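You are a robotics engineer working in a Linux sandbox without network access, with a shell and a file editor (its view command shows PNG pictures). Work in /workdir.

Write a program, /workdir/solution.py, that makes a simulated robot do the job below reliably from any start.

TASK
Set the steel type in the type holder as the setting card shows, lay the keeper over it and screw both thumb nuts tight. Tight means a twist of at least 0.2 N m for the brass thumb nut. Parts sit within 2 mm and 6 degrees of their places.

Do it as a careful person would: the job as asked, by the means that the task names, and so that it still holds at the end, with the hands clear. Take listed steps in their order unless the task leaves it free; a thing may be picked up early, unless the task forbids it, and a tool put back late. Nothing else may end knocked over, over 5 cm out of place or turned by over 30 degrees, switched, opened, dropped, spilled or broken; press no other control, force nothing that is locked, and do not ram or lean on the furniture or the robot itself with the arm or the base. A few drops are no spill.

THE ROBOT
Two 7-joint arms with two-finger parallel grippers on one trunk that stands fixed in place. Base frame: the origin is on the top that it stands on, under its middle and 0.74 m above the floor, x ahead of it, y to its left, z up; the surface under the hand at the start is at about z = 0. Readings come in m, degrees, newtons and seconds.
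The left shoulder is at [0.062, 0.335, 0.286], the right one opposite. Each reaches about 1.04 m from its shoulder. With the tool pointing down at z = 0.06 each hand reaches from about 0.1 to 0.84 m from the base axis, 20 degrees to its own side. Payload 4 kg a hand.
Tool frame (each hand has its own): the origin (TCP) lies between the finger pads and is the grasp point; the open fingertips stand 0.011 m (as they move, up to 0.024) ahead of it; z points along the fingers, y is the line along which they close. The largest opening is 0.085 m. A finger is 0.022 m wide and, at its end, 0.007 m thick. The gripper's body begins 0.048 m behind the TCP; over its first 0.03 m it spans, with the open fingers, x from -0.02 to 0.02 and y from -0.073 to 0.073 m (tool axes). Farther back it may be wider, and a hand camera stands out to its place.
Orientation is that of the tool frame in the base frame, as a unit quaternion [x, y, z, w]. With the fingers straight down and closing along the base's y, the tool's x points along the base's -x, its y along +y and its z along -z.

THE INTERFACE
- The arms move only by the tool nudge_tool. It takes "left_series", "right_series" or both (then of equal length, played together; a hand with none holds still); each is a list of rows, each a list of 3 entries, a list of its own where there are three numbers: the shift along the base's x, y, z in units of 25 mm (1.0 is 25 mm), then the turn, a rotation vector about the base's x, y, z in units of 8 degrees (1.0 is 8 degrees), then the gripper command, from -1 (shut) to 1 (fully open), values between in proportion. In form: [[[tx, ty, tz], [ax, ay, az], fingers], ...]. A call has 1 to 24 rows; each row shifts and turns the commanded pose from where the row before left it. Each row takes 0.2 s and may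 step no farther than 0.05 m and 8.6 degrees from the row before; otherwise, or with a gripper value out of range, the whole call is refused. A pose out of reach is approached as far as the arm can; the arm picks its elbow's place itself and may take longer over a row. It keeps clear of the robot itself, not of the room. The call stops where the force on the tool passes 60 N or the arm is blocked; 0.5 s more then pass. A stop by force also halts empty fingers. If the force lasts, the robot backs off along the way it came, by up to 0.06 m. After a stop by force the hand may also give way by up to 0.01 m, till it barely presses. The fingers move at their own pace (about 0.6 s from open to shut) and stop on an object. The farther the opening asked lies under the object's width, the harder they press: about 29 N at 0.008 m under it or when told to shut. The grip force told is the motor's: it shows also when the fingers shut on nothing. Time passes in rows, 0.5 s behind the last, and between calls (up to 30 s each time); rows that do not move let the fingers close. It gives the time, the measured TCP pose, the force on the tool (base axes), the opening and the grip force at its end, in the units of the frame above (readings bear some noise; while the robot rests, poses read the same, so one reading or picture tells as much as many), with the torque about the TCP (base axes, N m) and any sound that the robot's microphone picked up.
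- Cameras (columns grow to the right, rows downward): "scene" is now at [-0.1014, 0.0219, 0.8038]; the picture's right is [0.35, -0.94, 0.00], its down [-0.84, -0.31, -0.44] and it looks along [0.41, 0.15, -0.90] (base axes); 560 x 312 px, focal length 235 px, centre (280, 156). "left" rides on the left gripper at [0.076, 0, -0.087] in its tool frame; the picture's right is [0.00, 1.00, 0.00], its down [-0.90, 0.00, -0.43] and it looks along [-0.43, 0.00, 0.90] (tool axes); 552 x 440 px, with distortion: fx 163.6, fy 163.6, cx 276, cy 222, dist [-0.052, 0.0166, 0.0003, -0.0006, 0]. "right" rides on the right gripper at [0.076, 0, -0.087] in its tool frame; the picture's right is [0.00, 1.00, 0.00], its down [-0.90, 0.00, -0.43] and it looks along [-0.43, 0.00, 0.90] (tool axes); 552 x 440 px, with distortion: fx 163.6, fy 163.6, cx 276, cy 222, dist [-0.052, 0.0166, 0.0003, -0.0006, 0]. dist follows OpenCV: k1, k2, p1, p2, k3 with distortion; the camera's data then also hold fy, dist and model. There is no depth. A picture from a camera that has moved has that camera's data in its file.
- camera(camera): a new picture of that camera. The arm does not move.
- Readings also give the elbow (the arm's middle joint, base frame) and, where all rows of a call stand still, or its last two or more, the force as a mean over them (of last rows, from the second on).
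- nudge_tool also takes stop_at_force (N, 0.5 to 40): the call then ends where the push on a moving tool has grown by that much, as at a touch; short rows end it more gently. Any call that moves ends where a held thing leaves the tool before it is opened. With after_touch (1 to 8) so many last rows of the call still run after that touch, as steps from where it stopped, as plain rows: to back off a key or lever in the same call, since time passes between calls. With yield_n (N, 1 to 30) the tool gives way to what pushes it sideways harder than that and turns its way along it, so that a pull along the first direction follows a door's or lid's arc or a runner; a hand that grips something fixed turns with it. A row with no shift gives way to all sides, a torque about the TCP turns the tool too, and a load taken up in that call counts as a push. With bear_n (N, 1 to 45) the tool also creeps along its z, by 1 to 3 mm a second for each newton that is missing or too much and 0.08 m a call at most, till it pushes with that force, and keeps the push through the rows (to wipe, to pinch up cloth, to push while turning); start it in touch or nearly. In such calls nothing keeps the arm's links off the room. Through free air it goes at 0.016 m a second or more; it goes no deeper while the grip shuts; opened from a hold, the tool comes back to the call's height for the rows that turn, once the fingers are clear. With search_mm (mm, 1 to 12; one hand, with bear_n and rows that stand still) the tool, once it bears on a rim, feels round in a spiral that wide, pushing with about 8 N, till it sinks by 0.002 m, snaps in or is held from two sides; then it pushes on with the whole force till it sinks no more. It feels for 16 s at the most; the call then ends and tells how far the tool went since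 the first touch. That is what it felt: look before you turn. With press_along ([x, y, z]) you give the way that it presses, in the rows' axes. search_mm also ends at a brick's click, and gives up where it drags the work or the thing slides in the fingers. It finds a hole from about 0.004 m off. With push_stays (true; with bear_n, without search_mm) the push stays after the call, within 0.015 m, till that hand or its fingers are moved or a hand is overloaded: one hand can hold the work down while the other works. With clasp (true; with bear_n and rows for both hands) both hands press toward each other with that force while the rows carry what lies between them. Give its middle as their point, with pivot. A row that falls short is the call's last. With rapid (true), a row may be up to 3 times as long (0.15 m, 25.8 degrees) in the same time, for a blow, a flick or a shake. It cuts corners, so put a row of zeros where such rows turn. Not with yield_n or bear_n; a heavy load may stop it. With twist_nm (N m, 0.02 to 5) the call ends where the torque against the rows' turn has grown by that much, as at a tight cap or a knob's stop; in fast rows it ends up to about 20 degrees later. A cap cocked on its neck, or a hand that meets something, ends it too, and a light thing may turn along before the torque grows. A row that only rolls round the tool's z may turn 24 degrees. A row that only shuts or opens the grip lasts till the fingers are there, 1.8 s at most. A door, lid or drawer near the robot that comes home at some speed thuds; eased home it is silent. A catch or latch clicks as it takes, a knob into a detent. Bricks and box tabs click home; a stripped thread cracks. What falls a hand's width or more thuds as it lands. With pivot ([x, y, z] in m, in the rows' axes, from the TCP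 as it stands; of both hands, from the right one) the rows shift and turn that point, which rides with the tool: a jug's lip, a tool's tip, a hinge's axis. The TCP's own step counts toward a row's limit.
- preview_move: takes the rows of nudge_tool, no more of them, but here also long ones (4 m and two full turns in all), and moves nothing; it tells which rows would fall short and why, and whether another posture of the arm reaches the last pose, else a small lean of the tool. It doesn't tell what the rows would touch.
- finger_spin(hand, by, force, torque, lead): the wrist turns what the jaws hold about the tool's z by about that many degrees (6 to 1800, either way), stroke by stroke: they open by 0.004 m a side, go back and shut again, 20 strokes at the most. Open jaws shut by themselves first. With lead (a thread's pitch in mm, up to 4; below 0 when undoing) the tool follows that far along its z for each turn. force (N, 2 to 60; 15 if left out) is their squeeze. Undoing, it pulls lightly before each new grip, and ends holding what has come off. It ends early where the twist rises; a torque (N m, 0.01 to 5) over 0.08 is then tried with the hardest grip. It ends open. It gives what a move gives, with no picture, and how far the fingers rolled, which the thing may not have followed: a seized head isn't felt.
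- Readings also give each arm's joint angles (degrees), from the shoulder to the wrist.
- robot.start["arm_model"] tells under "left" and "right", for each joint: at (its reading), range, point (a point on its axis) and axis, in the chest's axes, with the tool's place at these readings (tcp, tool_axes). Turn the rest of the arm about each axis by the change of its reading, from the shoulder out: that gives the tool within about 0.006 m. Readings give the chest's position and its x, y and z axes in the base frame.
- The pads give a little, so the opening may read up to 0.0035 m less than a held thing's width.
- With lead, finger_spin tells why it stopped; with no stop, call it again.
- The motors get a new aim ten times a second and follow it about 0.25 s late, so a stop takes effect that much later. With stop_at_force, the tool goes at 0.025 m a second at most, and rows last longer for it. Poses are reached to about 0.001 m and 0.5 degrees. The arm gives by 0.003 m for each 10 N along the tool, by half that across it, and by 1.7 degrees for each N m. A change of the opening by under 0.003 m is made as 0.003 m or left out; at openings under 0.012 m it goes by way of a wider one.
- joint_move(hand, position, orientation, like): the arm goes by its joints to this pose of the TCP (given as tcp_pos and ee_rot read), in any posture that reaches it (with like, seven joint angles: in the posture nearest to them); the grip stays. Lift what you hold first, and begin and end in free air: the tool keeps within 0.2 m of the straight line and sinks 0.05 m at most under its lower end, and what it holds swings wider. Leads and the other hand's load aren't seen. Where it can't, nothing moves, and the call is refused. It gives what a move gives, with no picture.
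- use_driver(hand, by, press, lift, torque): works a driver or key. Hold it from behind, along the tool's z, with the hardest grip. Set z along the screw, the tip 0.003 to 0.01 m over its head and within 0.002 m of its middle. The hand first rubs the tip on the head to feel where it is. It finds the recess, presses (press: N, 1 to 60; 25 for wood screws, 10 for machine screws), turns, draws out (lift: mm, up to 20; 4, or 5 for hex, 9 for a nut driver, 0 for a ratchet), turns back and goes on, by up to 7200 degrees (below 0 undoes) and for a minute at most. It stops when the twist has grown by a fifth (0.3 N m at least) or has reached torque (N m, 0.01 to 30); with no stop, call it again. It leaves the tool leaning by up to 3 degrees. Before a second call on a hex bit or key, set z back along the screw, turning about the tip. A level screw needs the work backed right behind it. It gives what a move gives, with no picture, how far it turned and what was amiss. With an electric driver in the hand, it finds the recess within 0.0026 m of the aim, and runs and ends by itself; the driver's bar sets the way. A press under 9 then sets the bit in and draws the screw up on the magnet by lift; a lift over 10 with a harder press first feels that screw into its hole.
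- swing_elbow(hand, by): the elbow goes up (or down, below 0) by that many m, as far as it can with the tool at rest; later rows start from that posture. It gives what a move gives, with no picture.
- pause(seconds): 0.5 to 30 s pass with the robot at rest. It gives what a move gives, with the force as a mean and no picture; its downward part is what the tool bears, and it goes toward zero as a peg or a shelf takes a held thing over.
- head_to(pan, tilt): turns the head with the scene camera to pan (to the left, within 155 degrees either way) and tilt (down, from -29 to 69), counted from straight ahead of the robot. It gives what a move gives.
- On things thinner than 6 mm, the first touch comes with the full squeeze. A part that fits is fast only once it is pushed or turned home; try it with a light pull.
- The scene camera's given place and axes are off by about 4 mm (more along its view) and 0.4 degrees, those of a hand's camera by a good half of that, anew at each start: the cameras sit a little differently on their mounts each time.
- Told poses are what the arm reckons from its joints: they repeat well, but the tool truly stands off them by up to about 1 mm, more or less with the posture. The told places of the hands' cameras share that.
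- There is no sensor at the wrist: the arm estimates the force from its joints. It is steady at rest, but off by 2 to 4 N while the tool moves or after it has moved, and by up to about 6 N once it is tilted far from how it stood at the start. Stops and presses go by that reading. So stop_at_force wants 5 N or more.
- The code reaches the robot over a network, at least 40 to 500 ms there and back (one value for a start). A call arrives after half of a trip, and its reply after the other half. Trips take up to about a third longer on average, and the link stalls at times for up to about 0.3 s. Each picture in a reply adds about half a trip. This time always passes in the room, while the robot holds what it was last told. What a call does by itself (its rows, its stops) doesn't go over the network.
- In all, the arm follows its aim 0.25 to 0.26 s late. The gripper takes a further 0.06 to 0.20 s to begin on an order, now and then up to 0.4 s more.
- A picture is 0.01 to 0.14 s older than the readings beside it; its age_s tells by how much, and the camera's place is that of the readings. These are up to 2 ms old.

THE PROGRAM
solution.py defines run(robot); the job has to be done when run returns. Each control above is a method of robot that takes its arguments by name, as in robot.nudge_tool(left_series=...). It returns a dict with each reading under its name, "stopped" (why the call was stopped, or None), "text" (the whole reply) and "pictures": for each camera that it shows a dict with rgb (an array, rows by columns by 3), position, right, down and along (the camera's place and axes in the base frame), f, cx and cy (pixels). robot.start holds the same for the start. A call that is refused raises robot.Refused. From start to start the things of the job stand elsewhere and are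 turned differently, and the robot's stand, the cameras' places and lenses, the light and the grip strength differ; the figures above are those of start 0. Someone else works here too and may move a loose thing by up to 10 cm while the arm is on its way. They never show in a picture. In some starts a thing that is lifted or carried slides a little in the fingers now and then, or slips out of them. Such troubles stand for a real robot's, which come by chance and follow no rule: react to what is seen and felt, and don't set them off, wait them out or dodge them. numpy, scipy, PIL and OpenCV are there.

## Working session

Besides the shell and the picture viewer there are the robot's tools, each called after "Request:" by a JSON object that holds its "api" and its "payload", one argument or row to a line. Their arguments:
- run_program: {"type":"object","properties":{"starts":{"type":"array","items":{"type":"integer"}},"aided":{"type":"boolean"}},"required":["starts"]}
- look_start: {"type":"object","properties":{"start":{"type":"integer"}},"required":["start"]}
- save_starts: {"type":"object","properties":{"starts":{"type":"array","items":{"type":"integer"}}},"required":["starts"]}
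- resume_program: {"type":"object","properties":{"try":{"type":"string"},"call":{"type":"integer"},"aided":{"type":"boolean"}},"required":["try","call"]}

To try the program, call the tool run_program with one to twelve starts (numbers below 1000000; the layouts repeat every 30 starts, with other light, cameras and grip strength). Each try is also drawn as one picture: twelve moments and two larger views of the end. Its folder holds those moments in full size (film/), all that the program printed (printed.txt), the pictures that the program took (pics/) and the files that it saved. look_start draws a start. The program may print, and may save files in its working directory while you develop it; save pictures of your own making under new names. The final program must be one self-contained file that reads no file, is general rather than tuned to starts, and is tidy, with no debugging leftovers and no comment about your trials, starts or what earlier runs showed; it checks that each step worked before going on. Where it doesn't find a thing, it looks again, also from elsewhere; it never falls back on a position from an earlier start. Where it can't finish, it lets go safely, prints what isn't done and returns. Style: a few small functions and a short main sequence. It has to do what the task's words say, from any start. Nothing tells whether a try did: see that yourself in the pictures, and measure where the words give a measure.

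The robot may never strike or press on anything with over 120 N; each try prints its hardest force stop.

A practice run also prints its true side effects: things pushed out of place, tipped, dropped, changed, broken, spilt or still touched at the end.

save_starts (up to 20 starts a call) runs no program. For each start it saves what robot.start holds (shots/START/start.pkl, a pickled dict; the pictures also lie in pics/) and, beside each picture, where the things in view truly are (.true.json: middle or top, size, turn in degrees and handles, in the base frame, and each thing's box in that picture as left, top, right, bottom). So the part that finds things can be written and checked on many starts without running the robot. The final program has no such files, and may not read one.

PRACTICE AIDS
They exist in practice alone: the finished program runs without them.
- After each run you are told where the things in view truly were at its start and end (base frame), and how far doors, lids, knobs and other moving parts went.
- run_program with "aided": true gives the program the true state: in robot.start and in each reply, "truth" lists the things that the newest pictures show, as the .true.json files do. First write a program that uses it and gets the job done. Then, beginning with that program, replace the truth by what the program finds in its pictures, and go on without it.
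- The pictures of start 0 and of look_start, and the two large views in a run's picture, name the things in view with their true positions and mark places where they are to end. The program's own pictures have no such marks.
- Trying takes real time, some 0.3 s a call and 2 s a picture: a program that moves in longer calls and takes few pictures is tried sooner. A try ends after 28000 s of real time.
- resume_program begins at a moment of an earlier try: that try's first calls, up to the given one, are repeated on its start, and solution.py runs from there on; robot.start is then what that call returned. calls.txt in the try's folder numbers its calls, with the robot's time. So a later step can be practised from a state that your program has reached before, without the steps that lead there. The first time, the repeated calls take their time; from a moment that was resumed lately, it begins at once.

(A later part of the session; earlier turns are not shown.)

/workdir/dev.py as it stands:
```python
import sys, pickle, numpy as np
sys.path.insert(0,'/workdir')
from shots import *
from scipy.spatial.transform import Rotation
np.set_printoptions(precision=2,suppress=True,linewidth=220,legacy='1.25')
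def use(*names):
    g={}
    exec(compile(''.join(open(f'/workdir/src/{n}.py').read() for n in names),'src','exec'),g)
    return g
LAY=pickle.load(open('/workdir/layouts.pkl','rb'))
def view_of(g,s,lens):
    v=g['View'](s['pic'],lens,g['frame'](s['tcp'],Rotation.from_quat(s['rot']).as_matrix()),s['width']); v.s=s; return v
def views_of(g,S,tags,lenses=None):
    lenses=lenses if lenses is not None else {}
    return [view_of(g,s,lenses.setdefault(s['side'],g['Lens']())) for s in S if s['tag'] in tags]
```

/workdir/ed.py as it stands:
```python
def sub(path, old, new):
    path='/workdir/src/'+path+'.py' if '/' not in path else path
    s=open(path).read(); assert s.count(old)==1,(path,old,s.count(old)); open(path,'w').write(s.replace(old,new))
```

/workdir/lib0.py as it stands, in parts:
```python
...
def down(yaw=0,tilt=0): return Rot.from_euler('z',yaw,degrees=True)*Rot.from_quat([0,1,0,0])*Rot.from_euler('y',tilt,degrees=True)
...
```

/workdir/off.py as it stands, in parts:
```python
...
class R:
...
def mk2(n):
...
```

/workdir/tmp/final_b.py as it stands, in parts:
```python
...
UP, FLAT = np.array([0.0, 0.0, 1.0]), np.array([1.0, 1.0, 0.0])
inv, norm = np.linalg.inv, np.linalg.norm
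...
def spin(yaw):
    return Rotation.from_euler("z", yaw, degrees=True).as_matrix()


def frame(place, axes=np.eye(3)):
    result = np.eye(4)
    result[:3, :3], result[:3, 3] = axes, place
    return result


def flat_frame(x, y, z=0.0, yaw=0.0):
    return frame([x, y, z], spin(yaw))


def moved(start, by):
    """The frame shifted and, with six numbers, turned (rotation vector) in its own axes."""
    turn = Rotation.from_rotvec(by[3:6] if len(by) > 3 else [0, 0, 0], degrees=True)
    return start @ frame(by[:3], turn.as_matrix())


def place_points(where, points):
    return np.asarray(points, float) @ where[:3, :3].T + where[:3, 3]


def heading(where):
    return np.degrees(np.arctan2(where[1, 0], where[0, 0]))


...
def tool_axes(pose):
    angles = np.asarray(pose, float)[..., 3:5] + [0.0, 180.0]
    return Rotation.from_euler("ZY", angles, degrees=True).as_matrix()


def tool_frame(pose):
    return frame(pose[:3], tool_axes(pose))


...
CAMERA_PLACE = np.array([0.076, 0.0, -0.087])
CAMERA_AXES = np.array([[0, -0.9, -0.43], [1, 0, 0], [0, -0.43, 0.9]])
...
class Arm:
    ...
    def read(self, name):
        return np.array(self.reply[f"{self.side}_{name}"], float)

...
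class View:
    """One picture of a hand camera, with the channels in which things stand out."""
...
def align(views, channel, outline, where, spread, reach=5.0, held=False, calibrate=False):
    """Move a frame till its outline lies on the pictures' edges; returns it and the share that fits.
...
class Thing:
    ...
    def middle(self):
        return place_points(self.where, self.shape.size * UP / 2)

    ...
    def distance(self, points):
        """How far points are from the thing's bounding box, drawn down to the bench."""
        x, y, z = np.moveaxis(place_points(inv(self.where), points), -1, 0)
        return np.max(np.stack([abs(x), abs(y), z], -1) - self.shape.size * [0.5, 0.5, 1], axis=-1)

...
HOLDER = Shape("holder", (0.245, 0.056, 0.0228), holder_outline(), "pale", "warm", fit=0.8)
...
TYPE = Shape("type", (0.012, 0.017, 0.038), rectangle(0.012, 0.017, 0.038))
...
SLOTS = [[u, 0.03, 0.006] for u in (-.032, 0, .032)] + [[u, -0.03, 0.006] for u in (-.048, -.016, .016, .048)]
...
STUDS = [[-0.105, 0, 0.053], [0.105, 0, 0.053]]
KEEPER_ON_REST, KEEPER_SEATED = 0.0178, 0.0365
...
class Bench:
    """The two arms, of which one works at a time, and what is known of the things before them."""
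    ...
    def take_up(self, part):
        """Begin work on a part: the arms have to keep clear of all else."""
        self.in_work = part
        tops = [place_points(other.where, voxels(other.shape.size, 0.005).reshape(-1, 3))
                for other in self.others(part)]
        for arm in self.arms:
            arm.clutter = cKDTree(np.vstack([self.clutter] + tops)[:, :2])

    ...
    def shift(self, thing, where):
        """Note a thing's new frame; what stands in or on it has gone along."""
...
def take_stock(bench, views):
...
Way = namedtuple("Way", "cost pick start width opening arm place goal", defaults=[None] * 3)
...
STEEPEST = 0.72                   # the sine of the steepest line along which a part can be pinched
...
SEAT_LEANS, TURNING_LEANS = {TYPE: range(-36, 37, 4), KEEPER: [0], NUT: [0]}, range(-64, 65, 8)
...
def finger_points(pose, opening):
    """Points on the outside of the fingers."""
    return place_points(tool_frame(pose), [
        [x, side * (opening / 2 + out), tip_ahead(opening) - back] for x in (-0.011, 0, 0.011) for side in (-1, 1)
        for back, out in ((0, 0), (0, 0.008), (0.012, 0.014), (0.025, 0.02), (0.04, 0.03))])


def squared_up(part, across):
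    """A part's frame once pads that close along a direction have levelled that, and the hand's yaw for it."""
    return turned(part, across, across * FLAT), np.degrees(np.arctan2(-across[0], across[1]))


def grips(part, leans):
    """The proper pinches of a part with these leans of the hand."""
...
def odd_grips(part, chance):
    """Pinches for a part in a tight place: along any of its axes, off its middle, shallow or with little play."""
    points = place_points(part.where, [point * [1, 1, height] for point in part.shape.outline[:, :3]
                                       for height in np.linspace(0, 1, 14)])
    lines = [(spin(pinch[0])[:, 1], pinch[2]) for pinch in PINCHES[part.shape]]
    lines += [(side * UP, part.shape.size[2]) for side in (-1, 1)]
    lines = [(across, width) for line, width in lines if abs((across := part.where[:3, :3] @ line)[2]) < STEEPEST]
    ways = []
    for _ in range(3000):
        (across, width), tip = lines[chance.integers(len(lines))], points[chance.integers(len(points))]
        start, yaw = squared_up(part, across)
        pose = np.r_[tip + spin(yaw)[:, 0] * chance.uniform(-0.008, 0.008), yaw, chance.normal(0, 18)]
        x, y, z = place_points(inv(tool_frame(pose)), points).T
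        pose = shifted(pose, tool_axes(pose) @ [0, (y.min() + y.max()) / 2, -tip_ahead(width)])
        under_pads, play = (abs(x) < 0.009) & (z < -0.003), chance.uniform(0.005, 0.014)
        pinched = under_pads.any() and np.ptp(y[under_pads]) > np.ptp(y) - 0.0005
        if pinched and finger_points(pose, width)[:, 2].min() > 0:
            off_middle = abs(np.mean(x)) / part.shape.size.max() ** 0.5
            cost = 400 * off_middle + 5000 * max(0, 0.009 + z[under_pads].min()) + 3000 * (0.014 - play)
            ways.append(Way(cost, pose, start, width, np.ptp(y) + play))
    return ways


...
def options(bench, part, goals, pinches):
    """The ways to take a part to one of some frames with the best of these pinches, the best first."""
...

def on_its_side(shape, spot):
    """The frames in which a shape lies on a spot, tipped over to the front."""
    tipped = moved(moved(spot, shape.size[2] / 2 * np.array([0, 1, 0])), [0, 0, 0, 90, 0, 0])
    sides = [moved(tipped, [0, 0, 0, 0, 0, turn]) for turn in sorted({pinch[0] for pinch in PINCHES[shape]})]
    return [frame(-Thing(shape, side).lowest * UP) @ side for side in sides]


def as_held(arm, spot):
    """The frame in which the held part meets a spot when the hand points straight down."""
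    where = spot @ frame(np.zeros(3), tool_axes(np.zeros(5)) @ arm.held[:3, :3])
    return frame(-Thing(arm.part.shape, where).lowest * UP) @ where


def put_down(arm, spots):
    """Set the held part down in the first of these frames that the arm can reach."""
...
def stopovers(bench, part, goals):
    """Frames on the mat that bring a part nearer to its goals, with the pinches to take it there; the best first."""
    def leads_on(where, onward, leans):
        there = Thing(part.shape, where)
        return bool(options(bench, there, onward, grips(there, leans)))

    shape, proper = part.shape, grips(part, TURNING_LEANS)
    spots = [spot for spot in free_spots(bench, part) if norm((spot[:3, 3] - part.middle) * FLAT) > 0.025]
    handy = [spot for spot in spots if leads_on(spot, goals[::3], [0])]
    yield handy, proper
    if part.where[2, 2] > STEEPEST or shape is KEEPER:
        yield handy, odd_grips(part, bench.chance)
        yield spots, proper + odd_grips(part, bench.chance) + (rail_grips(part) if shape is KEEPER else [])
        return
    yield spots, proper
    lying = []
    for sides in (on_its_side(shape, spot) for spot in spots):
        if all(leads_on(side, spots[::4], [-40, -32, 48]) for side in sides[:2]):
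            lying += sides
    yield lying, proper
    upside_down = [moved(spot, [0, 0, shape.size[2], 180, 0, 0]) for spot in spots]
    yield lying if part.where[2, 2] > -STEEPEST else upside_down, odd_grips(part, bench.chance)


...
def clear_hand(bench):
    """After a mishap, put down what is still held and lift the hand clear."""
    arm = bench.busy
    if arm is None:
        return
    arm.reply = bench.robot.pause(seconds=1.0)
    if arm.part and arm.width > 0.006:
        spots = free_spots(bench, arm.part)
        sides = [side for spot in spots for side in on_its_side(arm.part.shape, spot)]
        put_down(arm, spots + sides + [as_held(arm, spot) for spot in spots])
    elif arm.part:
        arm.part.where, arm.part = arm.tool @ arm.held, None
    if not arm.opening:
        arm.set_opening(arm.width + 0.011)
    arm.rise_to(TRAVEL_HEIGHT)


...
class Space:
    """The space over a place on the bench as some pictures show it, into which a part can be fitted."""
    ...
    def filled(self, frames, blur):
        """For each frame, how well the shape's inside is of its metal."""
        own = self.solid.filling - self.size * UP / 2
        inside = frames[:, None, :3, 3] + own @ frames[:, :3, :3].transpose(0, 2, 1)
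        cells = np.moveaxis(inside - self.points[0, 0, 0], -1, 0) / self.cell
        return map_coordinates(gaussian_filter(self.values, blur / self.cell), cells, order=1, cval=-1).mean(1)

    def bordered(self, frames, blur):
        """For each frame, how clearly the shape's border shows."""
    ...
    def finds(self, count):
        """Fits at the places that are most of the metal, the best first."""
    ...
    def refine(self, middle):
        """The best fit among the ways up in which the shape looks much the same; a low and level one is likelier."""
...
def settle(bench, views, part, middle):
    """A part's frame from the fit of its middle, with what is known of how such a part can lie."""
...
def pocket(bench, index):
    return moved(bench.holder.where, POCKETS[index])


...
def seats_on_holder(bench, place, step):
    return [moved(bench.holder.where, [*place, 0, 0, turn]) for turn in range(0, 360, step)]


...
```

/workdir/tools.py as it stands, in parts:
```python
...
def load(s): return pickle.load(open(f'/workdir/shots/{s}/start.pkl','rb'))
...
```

View /workdir/tmp/m405.png

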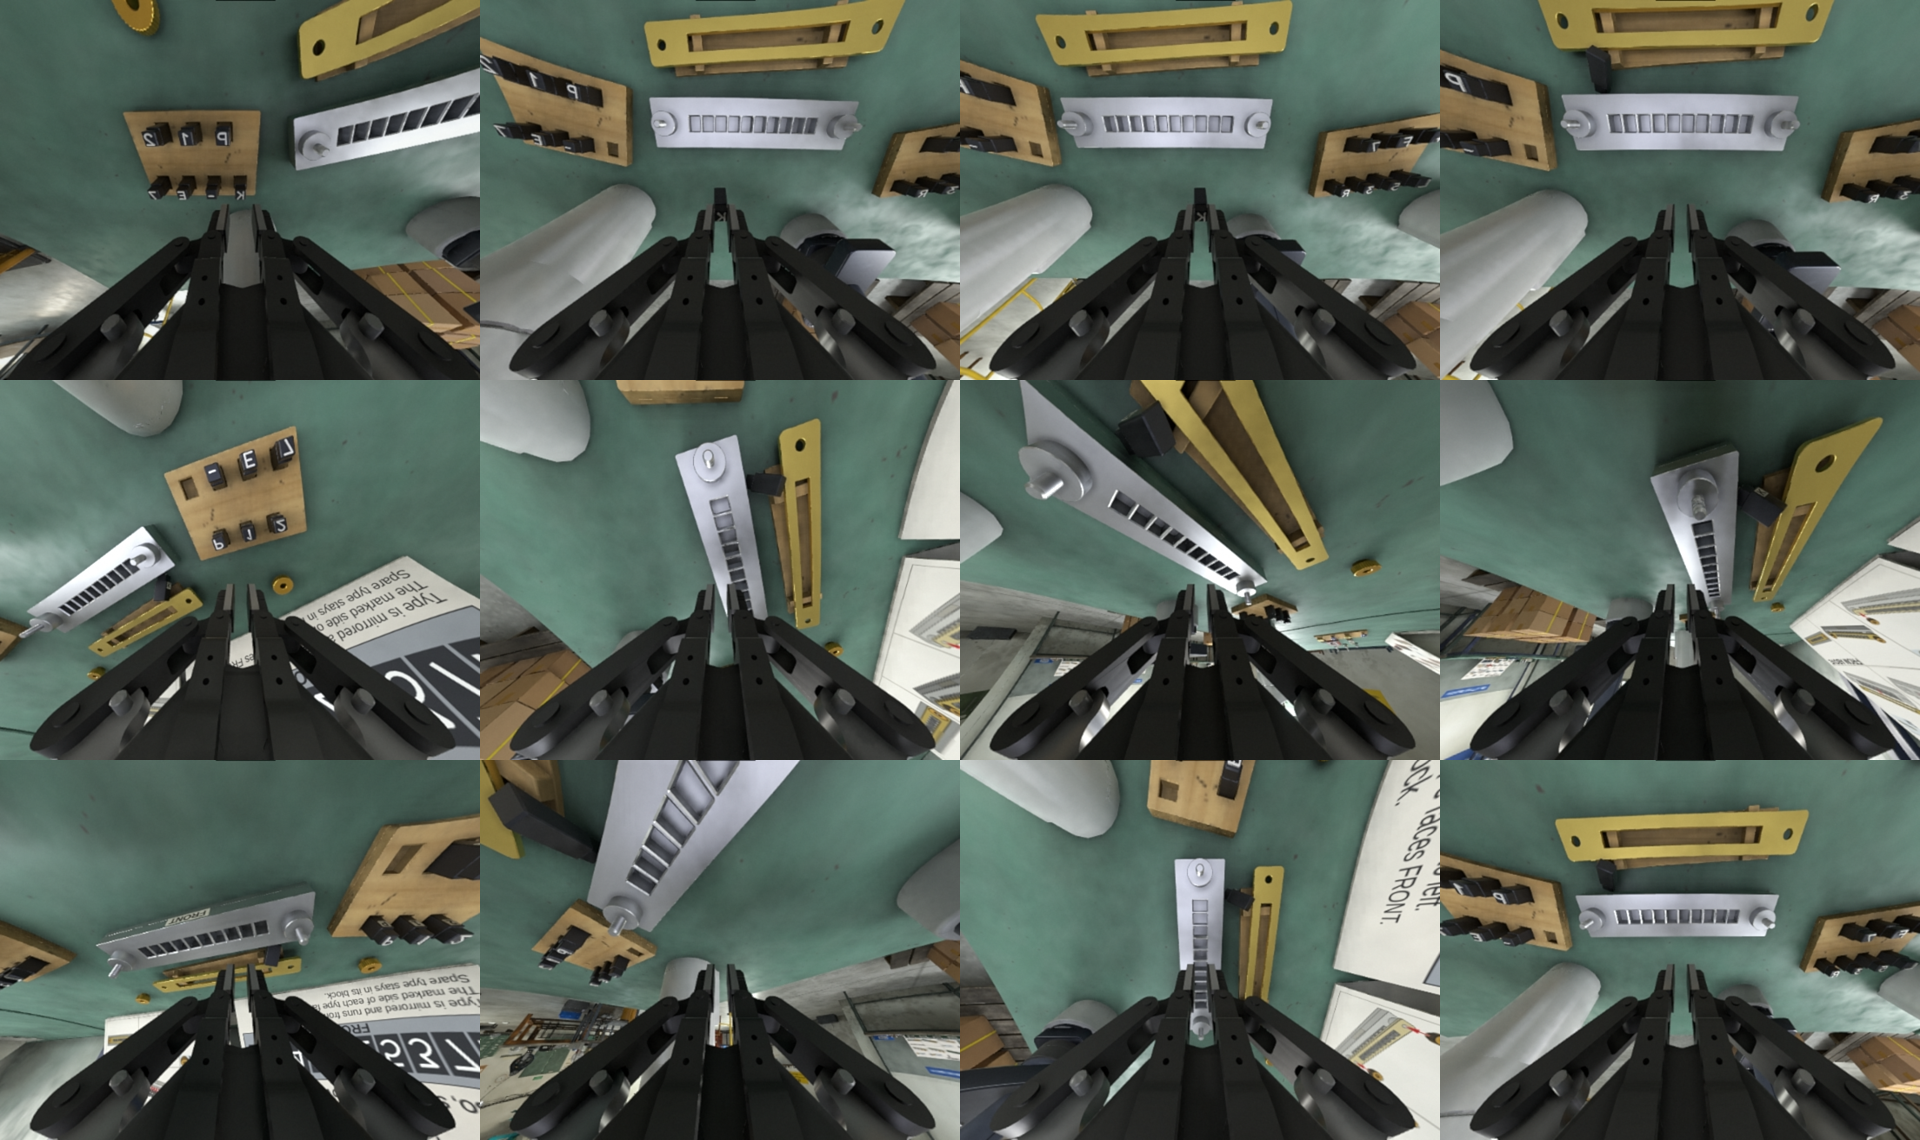

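```bash
cd /workdir && cat off.py; cat runs/069_start405/pics/131_right.json | head -60 | tr -d '\n ' ; echo; ls runs/069_start405/pics/*.png | sed -n 1,60p | xargs -n1 basename | tr '\n' ' '; sed -n 140,205p runs/069_start405/calls.txt | tr '\n' ';'; ls tmp/*.py | tr '\n' ' '
```

```text
from dev import *
g=use('motion','camera','things','glyphs','bench','handling','rescue','job'); globals().update(g)
import time
class R:
    def __init__(s,n): s.start=load(n)
def mk(n):
    L=LAY[n]; b=Bench(R(n))
    b.holder=Thing(HOLDER,flat_frame(*L['holder'],0,-90)); b.keeper=Thing(KEEPER,flat_frame(*L['keeper'][:2],.018,L['keeper'][2]))
    b.blocks=[Thing(BLOCK,flat_frame(*L[k][:2],0,L[k][2])) for k in 'AB']; b.nuts=[Thing(NUT,flat_frame(*x[:2],0,-180)) for x in L['nuts']]
    cards=[flat_frame(c[1],c[2],0,c[3])@frame([0,-.0965,0]) for c in L['cards']]
    face=lattice(.46,.3,.01).reshape(-1,3)+[0,.15,0]
    for a in b.arms:
        if cards: a.boards=cKDTree(np.vstack([place_points(c@BOARD_FACE,face) for c in cards]))
    T=[Thing(TYPE,moved(k.where,s)) for k in b.blocks for s in SLOTS]
    b.line=[T[i] for i in (6,3,11,12,0,5,7,9,13,2)]; b.spare=[t for t in T if t not in b.line]
    return b,b.line
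def mk2(n):
    b,line=mk(n)
    under = moved(b.keeper.where, -KEEPER_ON_REST * UP)
    b.rest = [Thing(REST_PLATE, under)] + [Thing(REST_BAR, moved(under, [x, 0, 0])) for x in (-0.07, 0.07)]
    pts=[place_points(t.where, voxels(t.shape.size,.005).reshape(-1,3)) for t in b.things+b.rest]
    edge=lattice(*AREA,.005).reshape(-1,3)+MIDDLE
    b.clutter=np.vstack(pts+[edge[(edge[:,0]>.6)|(edge[:,0]<.12)]])
    return b,line
{"position":[0.1954,0.2026,0.1764],"right":[0.9661,-0.2582,0.0005],"down":[-0.2339,-0.8748,0.4242],"along":[-0.1091,-0.41,-0.9056],"f":163.6,"cx":276.0,"cy":222.0,"fy":163.6,"dist":[-0.052,0.0166,0.0003,-0.0006,0],"model":"radial","age_s":0.111}
000_left.png 000_right.png 000_scene.png 021_left.png 036_right.png 043_right.png 048_right.png 054_right.png 059_right.png 064_right.png 069_right.png 075_right.png 080_right.png 085_right.png 095_right.png 108_right.png 113_right.png 122_right.png 127_right.png 131_right.png 136_right.png 140_right.png 145_right.png 150_right.png 156_right.png 162_right.png 166_right.png 170_right.png 176_right.png 181_right.png 186_right.png 190_right.png 195_right.png 200_right.png 207_right.png 211_right.png 216_right.png 222_right.png 226_right.png 231_right.png 235_right.png 242_right.png 246_right.png 251_right.png 257_right.png 261_right.png 266_right.png 270_right.png 277_right.png 281_right.png 285_right.png 291_right.png 295_right.png 299_right.png 304_right.png 312_right.png 316_right.png 320_right.png 326_right.png 330_right.png 140 228.4 s pause;141 228.7 s camera;142 229.1 s preview_move;143 234.6 s nudge_tool;144 235.6 s nudge_tool;145 236.9 s pause;146 237.1 s camera;147 246.3 s preview_move;148 250.6 s nudge_tool;149 251.9 s pause;150 252.1 s camera;151 253.3 s nudge_tool;152 253.5 s preview_move;153 257.2 s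 nudge_tool;154 258.4 s pause;155 258.7 s camera;156 259.2 s preview_move;157 261.1 s nudge_tool;158 262.4 s pause;159 262.6 s camera;160 263.1 s preview_move;161 268.2 s nudge_tool;162 269.4 s pause;163 269.7 s camera;164 270.2 s preview_move;165 275.7 s nudge_tool;166 278.9 s nudge_tool;167 280.1 s pause;168 280.4 s camera;169 295.9 s pause;170 296.9 s nudge_tool;171 297.1 s preview_move;172 300.7 s nudge_tool;173 301.9 s pause;174 302.2 s camera;175 302.8 s preview_move;176 308.2 s nudge_tool;177 309.4 s pause;178 309.7 s camera;179 310.3 s preview_move;180 313.2 s nudge_tool;181 314.5 s pause;182 314.8 s camera;183 316.0 s nudge_tool;184 316.3 s preview_move;185 321.8 s nudge_tool;186 322.9 s nudge_tool;187 324.2 s pause;188 324.4 s camera;189 324.9 s preview_move;190 327.3 s nudge_tool;191 328.5 s pause;192 328.8 s camera;193 329.2 s preview_move;194 332.0 s nudge_tool;195 333.2 s pause;196 333.5 s camera;197 333.9 s preview_move;198 337.8 s nudge_tool;199 339.1 s pause;200 339.3 s camera;201 356.1 s pause;202 357.3 s nudge_tool;203 357.6 s preview_move;204 363.1 s nudge_tool;205 364.4 s pause;tmp/b1.py tmp/b2.py tmp/b3.py tmp/b4.py tmp/b5.py tmp/c.py tmp/c1.py tmp/c2.py tmp/c3.py tmp/c4.py tmp/camera_v1.py tmp/cs.py tmp/d2.py tmp/d3.py tmp/d4.py tmp/d5.py tmp/d6.py tmp/d7.py tmp/d8.py tmp/dr.py tmp/e1.py tmp/e2.py tmp/e3.py tmp/e4.py tmp/e40.py tmp/e41.py tmp/e42.py tmp/e43.py tmp/e44.py tmp/e45.py tmp/e46.py tmp/e47.py tmp/e5.py tmp/e50.py tmp/e51.py tmp/e52.py tmp/e53.py tmp/e6.py tmp/e7.py tmp/e8.py tmp/e9.py tmp/e90.py tmp/ev.py tmp/evp.py tmp/fill.py tmp/final_a.py tmp/final_b.py tmp/g1.py tmp/g2.py tmp/g3a.py tmp/h1.py tmp/k1.py tmp/k2.py tmp/k3.py tmp/k4.py tmp/k5.py tmp/k6.py tmp/lines.py tmp/m1.py tmp/mock.py tmp/motion_v1.py tmp/n1.py tmp/n2.py tmp/n3.py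 tmp/p1.py tmp/p2.py tmp/probe_head.py tmp/r1.py tmp/sol_015.py tmp/st.py tmp/st2.py tmp/st3.py tmp/st4.py tmp/t10.py tmp/t11.py tmp/t12.py tmp/t13.py tmp/t14.py tmp/t20.py tmp/t21.py tmp/t22.py tmp/t23.py tmp/t24.py tmp/t25.py tmp/t26.py tmp/t27.py tmp/t28.py tmp/t30.py tmp/t31.py tmp/t32.py tmp/t40.py tmp/t41.py tmp/t42.py tmp/t43.py tmp/t44.py tmp/v1.py tmp/v2.py tmp/v3.py tmp/v313.py tmp/v4.py tmp/w1.py 
```

```bash
cd /workdir && cat > tmp/r405.py <<'EOF'
from off import *
import json, glob, pickle
from PIL import Image
np.set_printoptions(precision=3,suppress=True,linewidth=200)
def view(d,n,lens,w=0.017):
    p=json.load(open(f'{d}/pics/{n}.json')); p['rgb']=np.array(Image.open(f'{d}/pics/{n}.png').convert('RGB'))
    told=frame(p['position'],np.array([p[k] for k in ('right','down','along')]).T)
    return View(p,lens,told@inv(frame(CAMERA_PLACE,CAMERA_AXES)),w)
d='runs/069_start405'
b=Bench(R(15)); L,Rr=b.arms
print(take_stock(b,[view(d,'021_left',L.lens,.085),view(d,'036_right',Rr.lens,.085)]))
V=[view(d,f'{n:03d}_right',Rr.lens,.085) for n in (43,48,54,59,64,69)]
where=b.holder.where
for reach in (8.,3.): where,fit=align(V,'warm',HOLDER.outline,where,[.01,.01,0,0,0,3],reach,calibrate=True)
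b.shift(b.holder,where); print(fit,[(t.shape.name,t.place,round(heading(t.where),1)) for t in b.things])
T=[Thing(TYPE,moved(k.where,s)) for k in b.blocks for s in SLOTS]
K=min(T,key=lambda t:norm(t.place[:2]-[.163,.319])); b.line=[K]; b.spare=[t for t in T if t is not K]
K.where=flat_frame(.24,.21,0)
b.take_up(K)
res=[]
for ns in ((181,186,190,195,200),(216,222,226,231,235),(246,251,257,261,266),(281,285,291,295,299)):
    views=[view(d,f'{n:03d}_right',Rr.lens) for n in ns]
    place=np.array([.24,.21,.016]); reach=.044
    S=Space(b,views,K,place,reach+.01,.0015); m=S.refine(S.finds(3)[0][1])
    K.where=settle(b,views,K,m); res.append(K.where)
    print(np.r_[S.bordered(m[None],0),S.filled(m[None],0)],'mid',m[:3,3],'settled',K.middle,'axes',K.where[:3,:3].T.round(2).tolist(),'lowest',K.lowest)
pickle.dump(dict(res=res,holder=b.holder.where,keeper=b.keeper.where,rest=[t.where for t in b.rest]),open('tmp/r405.pkl','wb'))
for w in res:
    K.where=w
    goals=[pocket(b,0)]
    for k,(spots,pinches) in enumerate(stopovers(b,K,goals)):
        others=[o for o in b.others(K)+b.faces if o.distance(K.middle)<.1]
        gaps=np.array([[o.distance(np.vstack([finger_points(p.pick,op) for op in (p.opening,p.width)])).min() for o in others] for p in pinches]).reshape(len(pinches),len(others))
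        print(k,len(spots),len(pinches),'clear',(gaps.min(1)>0).sum() if len(pinches) else 0,'best',gaps[gaps.min(1).argmax()] if len(pinches) else None,[o.shape.name for o in others] if k==0 else '','ways',len(options(b,K,spots,pinches)))
EOF
./py tmp/r405.py
```

```text
True
0.9971428571428571 [('holder', array([0.195, 0.13 , 0.   ]), -90.0), ('keeper', array([0.274, 0.126, 0.018]), -87.0), ('type block', array([ 0.146, -0.154,  0.   ]), -81.0), ('type block', array([0.202, 0.362, 0.   ]), -105.0), ('nut', array([ 0.334, -0.086,  0.   ]), 0.0), ('nut', array([0.322, 0.362, 0.   ]), 0.0)]
[0.538 0.788] mid [0.242 0.21  0.016] settled [0.242 0.21  0.018] axes [[0.66, -0.17, -0.73], [-0.37, -0.92, -0.12], [-0.65, 0.36, -0.67]] lowest 0.0
[0.578 0.756] mid [0.241 0.211 0.015] settled [0.241 0.211 0.018] axes [[0.66, -0.15, -0.74], [-0.38, -0.91, -0.16], [-0.65, 0.39, -0.65]] lowest 0.0
[0.639 0.768] mid [0.241 0.211 0.016] settled [0.241 0.211 0.018] axes [[0.65, -0.13, -0.75], [-0.37, -0.91, -0.16], [-0.67, 0.39, -0.64]] lowest 0.0
[0.69  0.822] mid [0.241 0.21  0.016] settled [0.241 0.21  0.018] axes [[0.64, -0.19, -0.75], [-0.39, -0.91, -0.1], [-0.66, 0.36, -0.66]] lowest 0.0
0 53 34 clear 0 best [-0.001 -0.001  0.025  0.049  0.006  0.006  0.021] ['holder', 'keeper', 'type block', 'type', 'keeper rest', 'keeper rest', 'stud'] ways 0
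1 120 34 clear 0 best [-0.001 -0.001  0.025  0.049  0.006  0.006  0.021]  ways 0
2 16 34 clear 0 best [-0.001 -0.001  0.025  0.049  0.006  0.006  0.021]  ways 0
3 16 116 clear 0 best [-0.007 -0.007  0.032  0.053  0.007  0.011  0.013]  ways 0
0 53 34 clear 0 best [-0.001 -0.001  0.025  0.048  0.006  0.006  0.021] ['holder', 'keeper', 'type block', 'type', 'keeper rest', 'keeper rest', 'stud'] ways 0
1 120 34 clear 0 best [-0.001 -0.001  0.025  0.048  0.006  0.006  0.021]  ways 0
2 16 34 clear 0 best [-0.001 -0.001  0.025  0.048  0.006  0.006  0.021]  ways 0
3 16 110 clear 0 best [-0.012 -0.014  0.048  0.078 -0.004 -0.005 -0.004]  ways 0
0 53 34 clear 0 best [-0.002 -0.001  0.025  0.048  0.006  0.006  0.021] ['holder', 'keeper', 'type block', 'type', 'keeper rest', 'keeper rest', 'stud'] ways 0
1 120 34 clear 0 best [-0.002 -0.001  0.025  0.048  0.006  0.006  0.021]  ways 0
2 16 34 clear 0 best [-0.002 -0.001  0.025  0.048  0.006  0.006  0.021]  ways 0
3 16 117 clear 0 best [-0.012 -0.014  0.048  0.077 -0.003 -0.005 -0.005]  ways 0
0 53 34 clear 0 best [-0.002 -0.001  0.025  0.048  0.006  0.006  0.021] ['holder', 'keeper', 'type block', 'type', 'keeper rest', 'keeper rest', 'stud'] ways 0
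1 120 34 clear 0 best [-0.002 -0.001  0.025  0.048  0.006  0.006  0.021]  ways 0
2 16 34 clear 0 best [-0.002 -0.001  0.025  0.048  0.006  0.006  0.021]  ways 0
3 16 140 clear 0 best [-0.006 -0.005  0.033  0.054  0.006  0.011  0.013]  ways 0
```

```bash
cd /workdir && cat > tmp/e91.py <<'EOF'
from ed import sub
sub('handling', '''    points = place_points(part.where, [point * [1, 1, height] for point in part.shape.outline[:, :3]
                                       for height in np.linspace(0, 1, 14)])
''', '''    skin = np.array([point * [1, 1, height] for point in part.shape.outline[:, :3] for height in np.linspace(0, 1, 14)])
''')
sub('handling', '''        (across, width), tip = lines[chance.integers(len(lines))], points[chance.integers(len(points))]
        start, yaw = squared_up(part, across)
        pose = np.r_[tip + spin(yaw)[:, 0] * chance.uniform(-0.008, 0.008), yaw, chance.normal(0, 18)]
        x, y, z = place_points(inv(tool_frame(pose)), points).T
''', '''        across, width = lines[chance.integers(len(lines))]
        start, yaw = squared_up(part, across)
        tip = place_points(start, chance.choice(skin)) + spin(yaw)[:, 0] * chance.uniform(-0.008, 0.008)
        pose = np.r_[tip, yaw, chance.normal(0, 18)]
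        x, y, z = place_points(inv(tool_frame(pose)) @ start, skin).T
        span = np.ptp(place_points(part.where, skin) @ spin(yaw)[:, 1])
''')
sub('handling', '''            ways.append(Way(cost, pose, start, width, np.ptp(y) + play))
''', '''            ways.append(Way(cost, pose, start, width, span + play))
''')
EOF
./py tmp/e91.py && ./py tmp/r405.py | tail -16; head -c 2500 tmp/t30.py; echo ------; head -c 2500 tmp/t31.py; echo -----; cat src/drops.py | head -50
```

```text
0 53 34 clear 0 best [-0.001 -0.001  0.025  0.049  0.006  0.006  0.021] ['holder', 'keeper', 'type block', 'type', 'keeper rest', 'keeper rest', 'stud'] ways 0
1 120 34 clear 0 best [-0.001 -0.001  0.025  0.049  0.006  0.006  0.021]  ways 0
2 16 34 clear 0 best [-0.001 -0.001  0.025  0.049  0.006  0.006  0.021]  ways 0
3 16 2167 clear 223 best [0.008 0.007 0.039 0.052 0.023 0.012 0.029]  ways 26
0 53 34 clear 0 best [-0.001 -0.001  0.025  0.048  0.006  0.006  0.021] ['holder', 'keeper', 'type block', 'type', 'keeper rest', 'keeper rest', 'stud'] ways 0
1 120 34 clear 0 best [-0.001 -0.001  0.025  0.048  0.006  0.006  0.021]  ways 0
2 16 34 clear 0 best [-0.001 -0.001  0.025  0.048  0.006  0.006  0.021]  ways 0
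3 16 2168 clear 187 best [0.014 0.006 0.038 0.052 0.023 0.011 0.035]  ways 18
0 53 34 clear 0 best [-0.002 -0.001  0.025  0.048  0.006  0.006  0.021] ['holder', 'keeper', 'type block', 'type', 'keeper rest', 'keeper rest', 'stud'] ways 0
1 120 34 clear 0 best [-0.002 -0.001  0.025  0.048  0.006  0.006  0.021]  ways 0
2 16 34 clear 0 best [-0.002 -0.001  0.025  0.048  0.006  0.006  0.021]  ways 0
3 16 2104 clear 155 best [0.01  0.006 0.04  0.054 0.023 0.011 0.03 ]  ways 18
0 53 34 clear 0 best [-0.002 -0.001  0.025  0.048  0.006  0.006  0.021] ['holder', 'keeper', 'type block', 'type', 'keeper rest', 'keeper rest', 'stud'] ways 0
1 120 34 clear 0 best [-0.002 -0.001  0.025  0.048  0.006  0.006  0.021]  ways 0
2 16 34 clear 0 best [-0.002 -0.001  0.025  0.048  0.006  0.006  0.021]  ways 0
3 16 2087 clear 149 best [0.007 0.006 0.04  0.053 0.022 0.011 0.028]  ways 18
exec(open('tmp/t27.py').read().split("if __name__")[0])
def mk2(n):
    b,line=mk(n)
    under = moved(b.keeper.where, -KEEPER_ON_REST * UP)
    b.rest = [Thing(REST_PLATE, under)] + [Thing(REST_BAR, moved(under, [x, 0, 0])) for x in (-0.07, 0.07)]
    pts=[place_points(t.where, voxels(t.shape.size,.005).reshape(-1,3)) for t in b.things+b.rest]
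    edge=lattice(*AREA,.005).reshape(-1,3)+MIDDLE
    b.clutter=np.vstack(pts+[edge[(edge[:,0]>.6)|(edge[:,0]<.12)]])
    return b,line
if __name__=='__main__':
  for n in (0,3,5,11,22,26):
    b,line=mk2(n); out=[]; t0=time.time()
    for i,p in enumerate(line):
        b.take_up(p)
        w=options(b,p,[pocket(b,i)],SEAT_LEANS[TYPE])
        out.append(f"{w[0].arm.side[0]}{'F' if w[0].width>.015 else 'S'}{w[0].pick[4]:.0f}/{w[0].place[4]:.0f}:{len(w)}" if w else 'NONE')
    print(n,' '.join(out),f'{time.time()-t0:.1f}'); t0=time.time()
    b.take_up(b.keeper); w=options(b,b.keeper,seats_on_holder(b,KEEPER_SEATED*UP,180),[0]); print('  keeper',len(w), w and (w[0].arm.side,w[0].pick,w[0].place,w[0].cost))
    for nut in b.nuts:
        b.take_up(nut)
        for stud in STUDS:
            w=options(b,nut,seats_on_holder(b,stud,20),[0]); print('  nut',len(w), w and (w[0].arm.side,w[0].pick,w[0].place,round(w[0].cost)),f'{time.time()-t0:.1f}'); t0=time.time()
            if not w:
                for spots in stopovers(b,nut,seats_on_holder(b,stud,20)):
                    w=options(b,nut,spots,TURNING_LEANS); print('     stop',len(spots),len(w),w and (w[0].arm.side,w[0].pick,w[0].place),f'{time.time()-t0:.1f}'); t0=time.time()
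                    if w: break
------
from off import *
half=int(sys.argv[1])
for n in range(half,30,2):
    res=[]
    for bulge in (0,0.015):
        g['SHOULDER_GAP']=bulge
        b,line=mk2(n); out=''
        for i,p in enumerate(line):
            b.take_up(p); w=options(b,p,[pocket(b,i)],grips(p,SEAT_LEANS[TYPE]))
            out+=(w[0].arm.side[0] if w[0].width>.015 else w[0].arm.side[0].upper())+str(int(max(abs(w[0].pick[4]),abs(w[0].place[4]))//8)) if w else '--'
            p.where=pocket(b,i)
        b.take_up(b.keeper); w=options(b,b.keeper,seats_on_holder(b,KEEPER_SEATED*UP,180),grips(b.keeper,[0])); out+=f' k{len(w)} n'
        b.keeper.where=moved(b.holder.where,KEEPER_SEATED*UP)
        for nut in b.nuts:
            b.take_up(nut)
            for stud in STUDS: out+=f" {len(options(b,nut,seats_on_holder(b,stud,20),grips(nut,[0])))}"
        res.append(out)
    print(n,res[0],'' if res[0]==res[1] else '-> '+res[1],flush=True)
-----


# induced mishaps (development only)
MIS = dict(drop=None, rng=None, left={TYPE: 2, KEEPER: 1, NUT: 2}, p={TYPE: .2, KEEPER: .8, NUT: .6}, moves=2)
_play0 = Arm.play
def _play1(self, rows, **options):
    if self.part and not options and MIS['drop'] is not None:
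        if MIS['drop'] < len(rows):
            cut, MIS['drop'] = MIS['drop'], None
            grip = 2 * (self.width + .012) / .085 - 1
            _play0(self, rows[:cut] + [[a, b, grip] for a, b, _ in rows[cut:cut + 2]] + [[[0, 0, 0], [0, 0, 0], grip]] * 2)
            self.set_opening(0.0); MIS['left'][self.part.shape] -= 1
            say('INDUCED DROP', self.part.shape.name, mm((self.tool @ self.held)[:3, 3]))
            raise Trouble("a part slipped out of the fingers")
        MIS['drop'] -= len(rows)
    return _play0(self, rows, **options)
Arm.play = _play1
def _arm_drop(r, part, way):
    rng = MIS['rng']
    MIS['drop'] = int(rng.integers(2, 34)) if MIS['left'][part.shape] > 0 and rng.random() < MIS['p'][part.shape] else None
hook('grasp', _arm_drop)
def _no_drop(*a, **k): MIS['drop'] = None
hook('feel_down', None, _no_drop, owner=Arm)
hook('clear_hand', None, _no_drop)
_fetch0 = fetch
def fetch(bench, part, goals, base):
    rng = MIS['rng']
    if MIS['moves'] and rng.random() < (.08 if part.shape is TYPE else .25) and part.upright:
        MIS['moves'] -= 1
        movable = [part] if part.shape is not TYPE else [b for b in bench.blocks if b.bears(part)]
        thing = bench.holder if not movable or (part.shape is TYPE and rng.random() < .4) else movable[0]
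        for _ in range(300):
            a, d = rng.uniform(0, 6.3), rng.uniform(.03, .1)
            where = frame([d * np.cos(a), d * np.sin(a), 0]) @ moved(thing.where, [0, 0, 0, 0, 0, rng.uniform(-15, 15)])
            pts = place_points(where, thing.shape.outline[:, :3] * [1, 1, .5])
            rivals = [o for o in [bench.holder, bench.keeper] + bench.blocks + bench.nuts if o is not thing]
            if min(o.distance(np.c_[pts[:, :2], np.full(len(pts), o.middle[2])]).min() for o in rivals) > .01 and .13 < pts[:, 0].min() and pts[:, 0].max() < .42:
                bench.shift(thing, where); say('INDUCED MOVE', thing.shape.name, round(d, 3))
                if thing is bench.holder: goals = [pocket(bench, bench.line.index(part))]
                break
    return _fetch0(bench, part, goals, base)
_run1 = run
def run(robot):
    MIS['rng'] = np.random.default_rng(int(abs(robot.start['left_tcp_pos'][1]) * 1e4) + SEED)
    _run1(robot)
SEED = 0
```

```bash
cd /workdir && cat > tmp/e92.py <<'EOF'
from ed import sub
sub('handling', '''            ways.append(Way(cost, pose, start, width, span + play))
''', '''            ways.append(Way(cost + 100 * abs(across[2]), pose, start, width, span + play))
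''')
sub('handling', '''def on_its_side(shape, spot):
''', '''def on_spot(shape, spot, where):
    """The frame in which a shape meets a spot when it is the same way up as in another frame."""
    where = spot @ frame(np.zeros(3), where[:3, :3])
    return frame(-Thing(shape, where).lowest * UP) @ where


def on_its_side(shape, spot):
''')
sub('handling', '''def as_held(arm, spot):
    """The frame in which the held part meets a spot when the hand points straight down."""
    where = spot @ frame(np.zeros(3), tool_axes(np.zeros(5)) @ arm.held[:3, :3])
    return frame(-Thing(arm.part.shape, where).lowest * UP) @ where


''', '')
sub('handling', '''        put_down(arm, spots + sides + [as_held(arm, spot) for spot in spots])
''', '''        as_held = [on_spot(arm.part.shape, spot, tool_frame(np.zeros(5)) @ arm.held) for spot in spots]
        put_down(arm, spots + sides + as_held)
''')
sub('handling', '''    upside_down = [moved(spot, [0, 0, shape.size[2], 180, 0, 0]) for spot in spots]
    yield lying if part.where[2, 2] > -STEEPEST else upside_down, odd_grips(part, bench.chance)
''', '''    odd = odd_grips(part, bench.chance)
    yield lying, odd
    ways_up = {tuple(way.start[2, :3].round(2)): way.start for way in odd}
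    yield [on_spot(shape, spot, start) for spot in spots for start in ways_up.values()], odd
''')
EOF
./py tmp/e92.py && ./py tmp/r405.py | tail -5
cat > tmp/mc.py <<'EOF'
from off import *
import pickle
np.set_printoptions(precision=3,suppress=True,linewidth=200)
def skin(shape):
    o=shape.outline[::2,:3]
    side=np.array([p*[1,1,h] for p in o for h in np.linspace(0,1,9)])
    caps=np.array([p*[f,f,h] for p in o[::2] for f in (.5,0.1) for h in (0,1)])
    cor=np.array([[x*shape.size[0]/2,y*shape.size[1]/2,z*shape.size[2]] for x in (-1,1) for y in (-1,1) for z in np.linspace(0,1,13)]) if shape is TYPE else np.zeros((0,3))
    return np.r_[side,caps,cor]-shape.size*UP/2
def drop(b,part,xy,rng):
    S=skin(part.shape); obs=[o for o in b.others(part) if o.distance(np.r_[xy,0.0])<.07]
    Ms=[(inv(o.where),o.shape.size*[.5,.5,1]) for o in obs]
    def free(c,Rm):
        P=c[:,None]+S@Rm.transpose(0,2,1); ok=P[...,2].min(1)>=0
        for M,h in Ms:
            q=P@M[:3,:3].T+M[:3,3]; ok&=~((abs(q[...,0])<h[0])&(abs(q[...,1])<h[1])&(q[...,2]<h[2])).any(1)
        return ok
    c=np.r_[xy,.08]; Rm=Rotation.random(random_state=rng).as_matrix()
    for step in np.r_[np.full(60,.002),np.geomspace(.002,.0002,90)]:
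        d=rng.normal(size=(40,6))*step; d[:,2]=-abs(d[:,2]); d[:,:2]*=.8
        C=c+d[:,:3]; RR=Rotation.from_rotvec(d[:,3:]/.015).as_matrix()@Rm
        ok=free(C,RR)
        if ok.any(): i=np.flatnonzero(ok)[C[ok,2].argmin()]; c,Rm=C[i],RR[i]
    return moved(frame(c,Rm),-part.shape.size*UP/2)
def scene(n,kind,k):
    b,line=mk2(n)
    for i in (range(k) if kind=='T' else range(10)): line[i].where=pocket(b,i)
    if kind=='T': return b,line[k],[pocket(b,k)]
    b.keeper.where=moved(b.holder.where,KEEPER_SEATED*UP)
    return b,b.nuts[0],seats_on_holder(b,STUDS[0],20)
def stage(b,part,goals):
    b.take_up(part)
    if part.upright and options(b,part,goals,grips(part,SEAT_LEANS[part.shape])): return -1
    for s,(spots,pinches) in enumerate(stopovers(b,part,goals)):
        if options(b,part,spots,pinches): return s
    return None
if __name__=='__main__':
    seed=int(sys.argv[1]); rng=np.random.default_rng(seed); out=[]; t0=time.time()
    while time.time()-t0<float(sys.argv[2]):
        n,kind,k=int(rng.integers(30)),'T' if rng.random()<.8 else 'N',int(rng.integers(10))
        b,part,goals=scene(n,kind,k)
        xy=(part.place+(b.holder.place-part.place)*rng.random())[:2]+rng.normal(size=2)*.03 if rng.random()<.4 else b.holder.place[:2]+rng.normal(size=2)*[.05,.08]
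        if xy[0]<.11: continue
        part.where=drop(b,part,xy,rng)
        s=stage(b,part,goals); out.append((n,kind,k,part.where,s))
        print(n,kind,k,'mid',part.middle,'rel',place_points(inv(b.holder.where),part.middle)[:2],'up',part.where[2,:3].round(2),'stage',s,flush=True)
    pickle.dump(out,open(f'tmp/mc_{seed}.pkl','wb'))
EOF
nproc; for s in 1 2 3 4; do (OMP_NUM_THREADS=1 OPENBLAS_NUM_THREADS=1 ./py tmp/mc.py $s 480 > tmp/mc_$s.txt 2>&1 &) ; done; sleep 540; cat tmp/mc_[1-4].txt | awk '{print $2,$NF}' | sort | uniq -c; grep -h None tmp/mc_[1-4].txt
```

```text
0 53 34 clear 0 best [-0.002 -0.001  0.025  0.048  0.006  0.006  0.021] ['holder', 'keeper', 'type block', 'type', 'keeper rest', 'keeper rest', 'stud'] ways 0
1 120 34 clear 0 best [-0.002 -0.001  0.025  0.048  0.006  0.006  0.021]  ways 0
2 16 34 clear 0 best [-0.002 -0.001  0.025  0.048  0.006  0.006  0.021]  ways 0
3 16 2083 clear 150 best [0.007 0.006 0.04  0.053 0.022 0.011 0.028]  ways 18
4 240 2083 clear 150 best [0.007 0.006 0.04  0.053 0.022 0.011 0.028]  ways 5865
2
Still running in the background as job /tmp/bash_jobs.1000/2e9be82552a8 (pid 17595).
```

```bash
cd /workdir && cat tmp/mc_[1-4].txt | awk '{print $2,$NF}' | sort | uniq -c; grep -h None tmp/mc_[1-4].txt; head -30 tmp/mc_1.txt
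```

```text
      1 N -1
      4 N 0
      6 N 2
      5 N 3
      2 N 4
      2 T -1
     14 T 0
      4 T 1
     12 T 2
     32 T 3
     13 T 4
14 N 5 mid [0.289 0.146 0.008] rel [-0.016  0.044] up [-0.  0. -1.] stage 4
12 N 9 mid [0.197 0.116 0.008] rel [ 0.014 -0.048] up [-0.  0. -1.] stage 2
7 T 9 mid [0.32  0.031 0.009] rel [0.099 0.075] up [-0.  1. -0.] stage 1
1 T 7 mid [ 0.195 -0.104  0.006] rel [-0.066 -0.05 ] up [1. 0. 0.] stage 3
11 T 6 mid [0.318 0.36  0.006] rel [-0.13   0.073] up [ 1. -0. -0.] stage 0
29 N 7 mid [0.383 0.322 0.013] rel [-0.142  0.088] up [-0.78 -0.62  0.  ] stage 0
8 T 9 mid [0.202 0.209 0.009] rel [-0.079 -0.043] up [-0.  1.  0.] stage 3
6 T 9 mid [0.154 0.112 0.006] rel [ 0.018 -0.041] up [-1.  0.  0.] stage 3
2 T 4 mid [0.274 0.353 0.006] rel [-0.223  0.029] up [ 1. -0. -0.] stage 4
24 T 9 mid [0.141 0.16  0.006] rel [-0.03  -0.054] up [ 1. -0.  0.] stage 4
18 N 5 mid [0.316 0.224 0.013] rel [0.006 0.071] up [ 0.78 -0.62 -0.  ] stage 0
6 T 1 mid [0.205 0.174 0.029] rel [-0.044  0.01 ] up [1. 0. 0.] stage 2
4 N 8 mid [0.29  0.256 0.013] rel [-0.126  0.045] up [ 0.78 -0.62  0.  ] stage 2
16 T 7 mid [0.197 0.133 0.006] rel [-0.003 -0.048] up [-1.  0.  0.] stage 3
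9 T 7 mid [0.323 0.182 0.006] rel [-0.052  0.128] up [ 1. -0. -0.] stage 4
26 T 6 mid [0.114 0.096 0.009] rel [ 0.034 -0.081] up [-0. -1.  0.] stage 0
13 T 8 mid [ 0.204 -0.099  0.006] rel [-0.071 -0.041] up [-1.  0. -0.] stage 3
19 T 3 mid [0.289 0.183 0.019] rel [-0.053  0.044] up [-0. -0. -1.] stage 2
27 T 5 mid [0.191 0.12  0.006] rel [ 0.01  -0.054] up [ 1. -0.  0.] stage 2
0 T 9 mid [0.296 0.426 0.006] rel [-0.196  0.051] up [ 1.   -0.01  0.  ] stage 0
12 T 4 mid [0.19  0.319 0.006] rel [-0.189 -0.055] up [ 1.  0. -0.] stage 3
```

```bash
cd /workdir && cat > tmp/mc2.py <<'EOF'
exec(open('tmp/mc.py').read().split("if __name__")[0])
import glob
D=[x for f in sorted(glob.glob('tmp/mc_[1-4].pkl')) for x in pickle.load(open(f,'rb')) if x[4]==4]
for n,kind,k,where,s in D[int(sys.argv[1])::2]:
    b,part,goals=scene(n,kind,k); part.where=where; out=[]; t0=time.time()
    for it in range(7):
        b.take_up(part)
        if part.upright and options(b,part,goals,grips(part,SEAT_LEANS[part.shape])): out.append('OK'); break
        for s,(spots,pinches) in enumerate(stopovers(b,part,goals)):
            w=options(b,part,spots,pinches)
            if w: break
        if not w: out.append('None'); continue
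        out.append(f"{s}{w[0].arm.side[0]}:{np.round(part.middle[:2]*100).astype(int).tolist()}x{len(spots)}"); part.where=w[0].goal
    print(n,kind,where[2,:3].round(1),' '.join(out),f'{time.time()-t0:.0f}s',flush=True)
EOF
for s in 0 1; do OMP_NUM_THREADS=1 OPENBLAS_NUM_THREADS=1 timeout 560 ./py tmp/mc2.py $s > tmp/mc2_$s.txt 2>&1 & done; wait; cat tmp/mc2_[01].txt
```

```text
14 N [-0.  0. -1.] 4r:[29, 15]x120 4r:[35, 26]x118 2l:[27, -6]x860 0l:[31, -22]x36 OK 151s
24 T [ 1. -0.  0.] 4r:[14, 16]x120 0l:[32, -21]x25 OK 8s
18 T [-0.  1.  0.] 4l:[19, 49]x120 2l:[30, 40]x32 0r:[39, 2]x20 OK 13s
9 T [-1. -0. -0.] 4l:[22, -1]x120 4l:[33, -2]x118 0r:[34, -5]x31 OK 17s
2 T [1. 0. 0.] 4r:[22, 12]x240 0l:[36, -16]x31 OK 12s
18 T [-0.  1. -0.] 4r:[27, 40]x120 0l:[35, 40]x21 OK 9s
18 T [ 1.  0. -0.] 4r:[19, 37]x240 2l:[37, 3]x72 0l:[39, -2]x19 OK 15s
21 T [ 1. -0. -0.] 4r:[32, 28]x120 0l:[38, -4]x22 OK 9s
2 T [ 1. -0. -0.] 4r:[27, 35]x120 0l:[37, -22]x30 OK 8s
9 T [ 1. -0. -0.] 4r:[32, 18]x120 2r:[26, 29]x40 0l:[35, -2]x31 OK 13s
2 T [-0. -1.  0.] 4r:[12, 5]x120 0r:[40, -24]x32 OK 8s
7 T [ 0. -1.  0.] 4l:[29, 22]x120 4l:[37, 35]x116 1r:[29, -1]x118 0r:[47, 34]x22 OK 20s
17 N [ 0.  0. -1.] 4r:[16, 21]x120 4r:[43, 14]x118 4r:[43, 10]x118 4l:[43, 14]x118 2r:[43, 10]x840 0l:[39, -18]x37 OK 247s
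21 T [-1.  0.  0.] 4r:[27, 9]x120 0l:[38, 4]x50 OK 9s
9 T [-1.  0.  0.] 4r:[15, 12]x120 2r:[27, 32]x40 0l:[35, -2]x31 OK 13s
```

```bash
cd /workdir && cat > tmp/mc3.py <<'EOF'
exec(open('tmp/mc.py').read().split("if __name__")[0].replace("for step in np.r_[np.full(60,.002),np.geomspace(.002,.0002,90)]:","for step in np.r_[np.full(int(rng.integers(14,30)),.0015),np.full(int(rng.integers(5,25)),.0003)]:"))
seed=int(sys.argv[1]); rng=np.random.default_rng(seed); out=[]; t0=time.time()
while time.time()-t0<float(sys.argv[2]):
    n,kind,k=int(rng.integers(30)),'T' if rng.random()<.85 else 'N',int(rng.integers(10))
    b,part,goals=scene(n,kind,k)
    xy=b.holder.place[:2]+rng.normal(size=2)*[.045,.1]
    if xy[0]<.11: continue
    part.where=drop(b,part,xy,rng)
    near=[o.shape.name for o in b.others(part) if o.distance(place_points(part.where,skin(part.shape)+part.shape.size*UP/2)).min()<.001]
    if not near or abs(part.where[2,:3]).max()>.985 or (part.lowest>.001 and len(near)<2): continue
    s=stage(b,part,goals); out.append((n,kind,k,part.where,s))
    print(n,kind,k,'mid',part.middle,'rel',place_points(inv(b.holder.where),part.middle)[:2],'up',part.where[2,:3].round(2),near,'stage',s,flush=True)
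pickle.dump(out,open(f'tmp/mc_{seed}.pkl','wb'))
EOF
for s in 11 12; do OMP_NUM_THREADS=1 OPENBLAS_NUM_THREADS=1 timeout 570 ./py tmp/mc3.py $s 480 > tmp/mc_$s.txt 2>&1 & done; wait; cat tmp/mc_1[12].txt | awk '{print $2,$NF}' | sort | uniq -c; grep -h None tmp/mc_1[12].txt
```

```text
      8 N 0
      2 N 2
      9 N 3
     22 T 0
      1 T 1
     24 T 2
     21 T 3
     11 T 4
```

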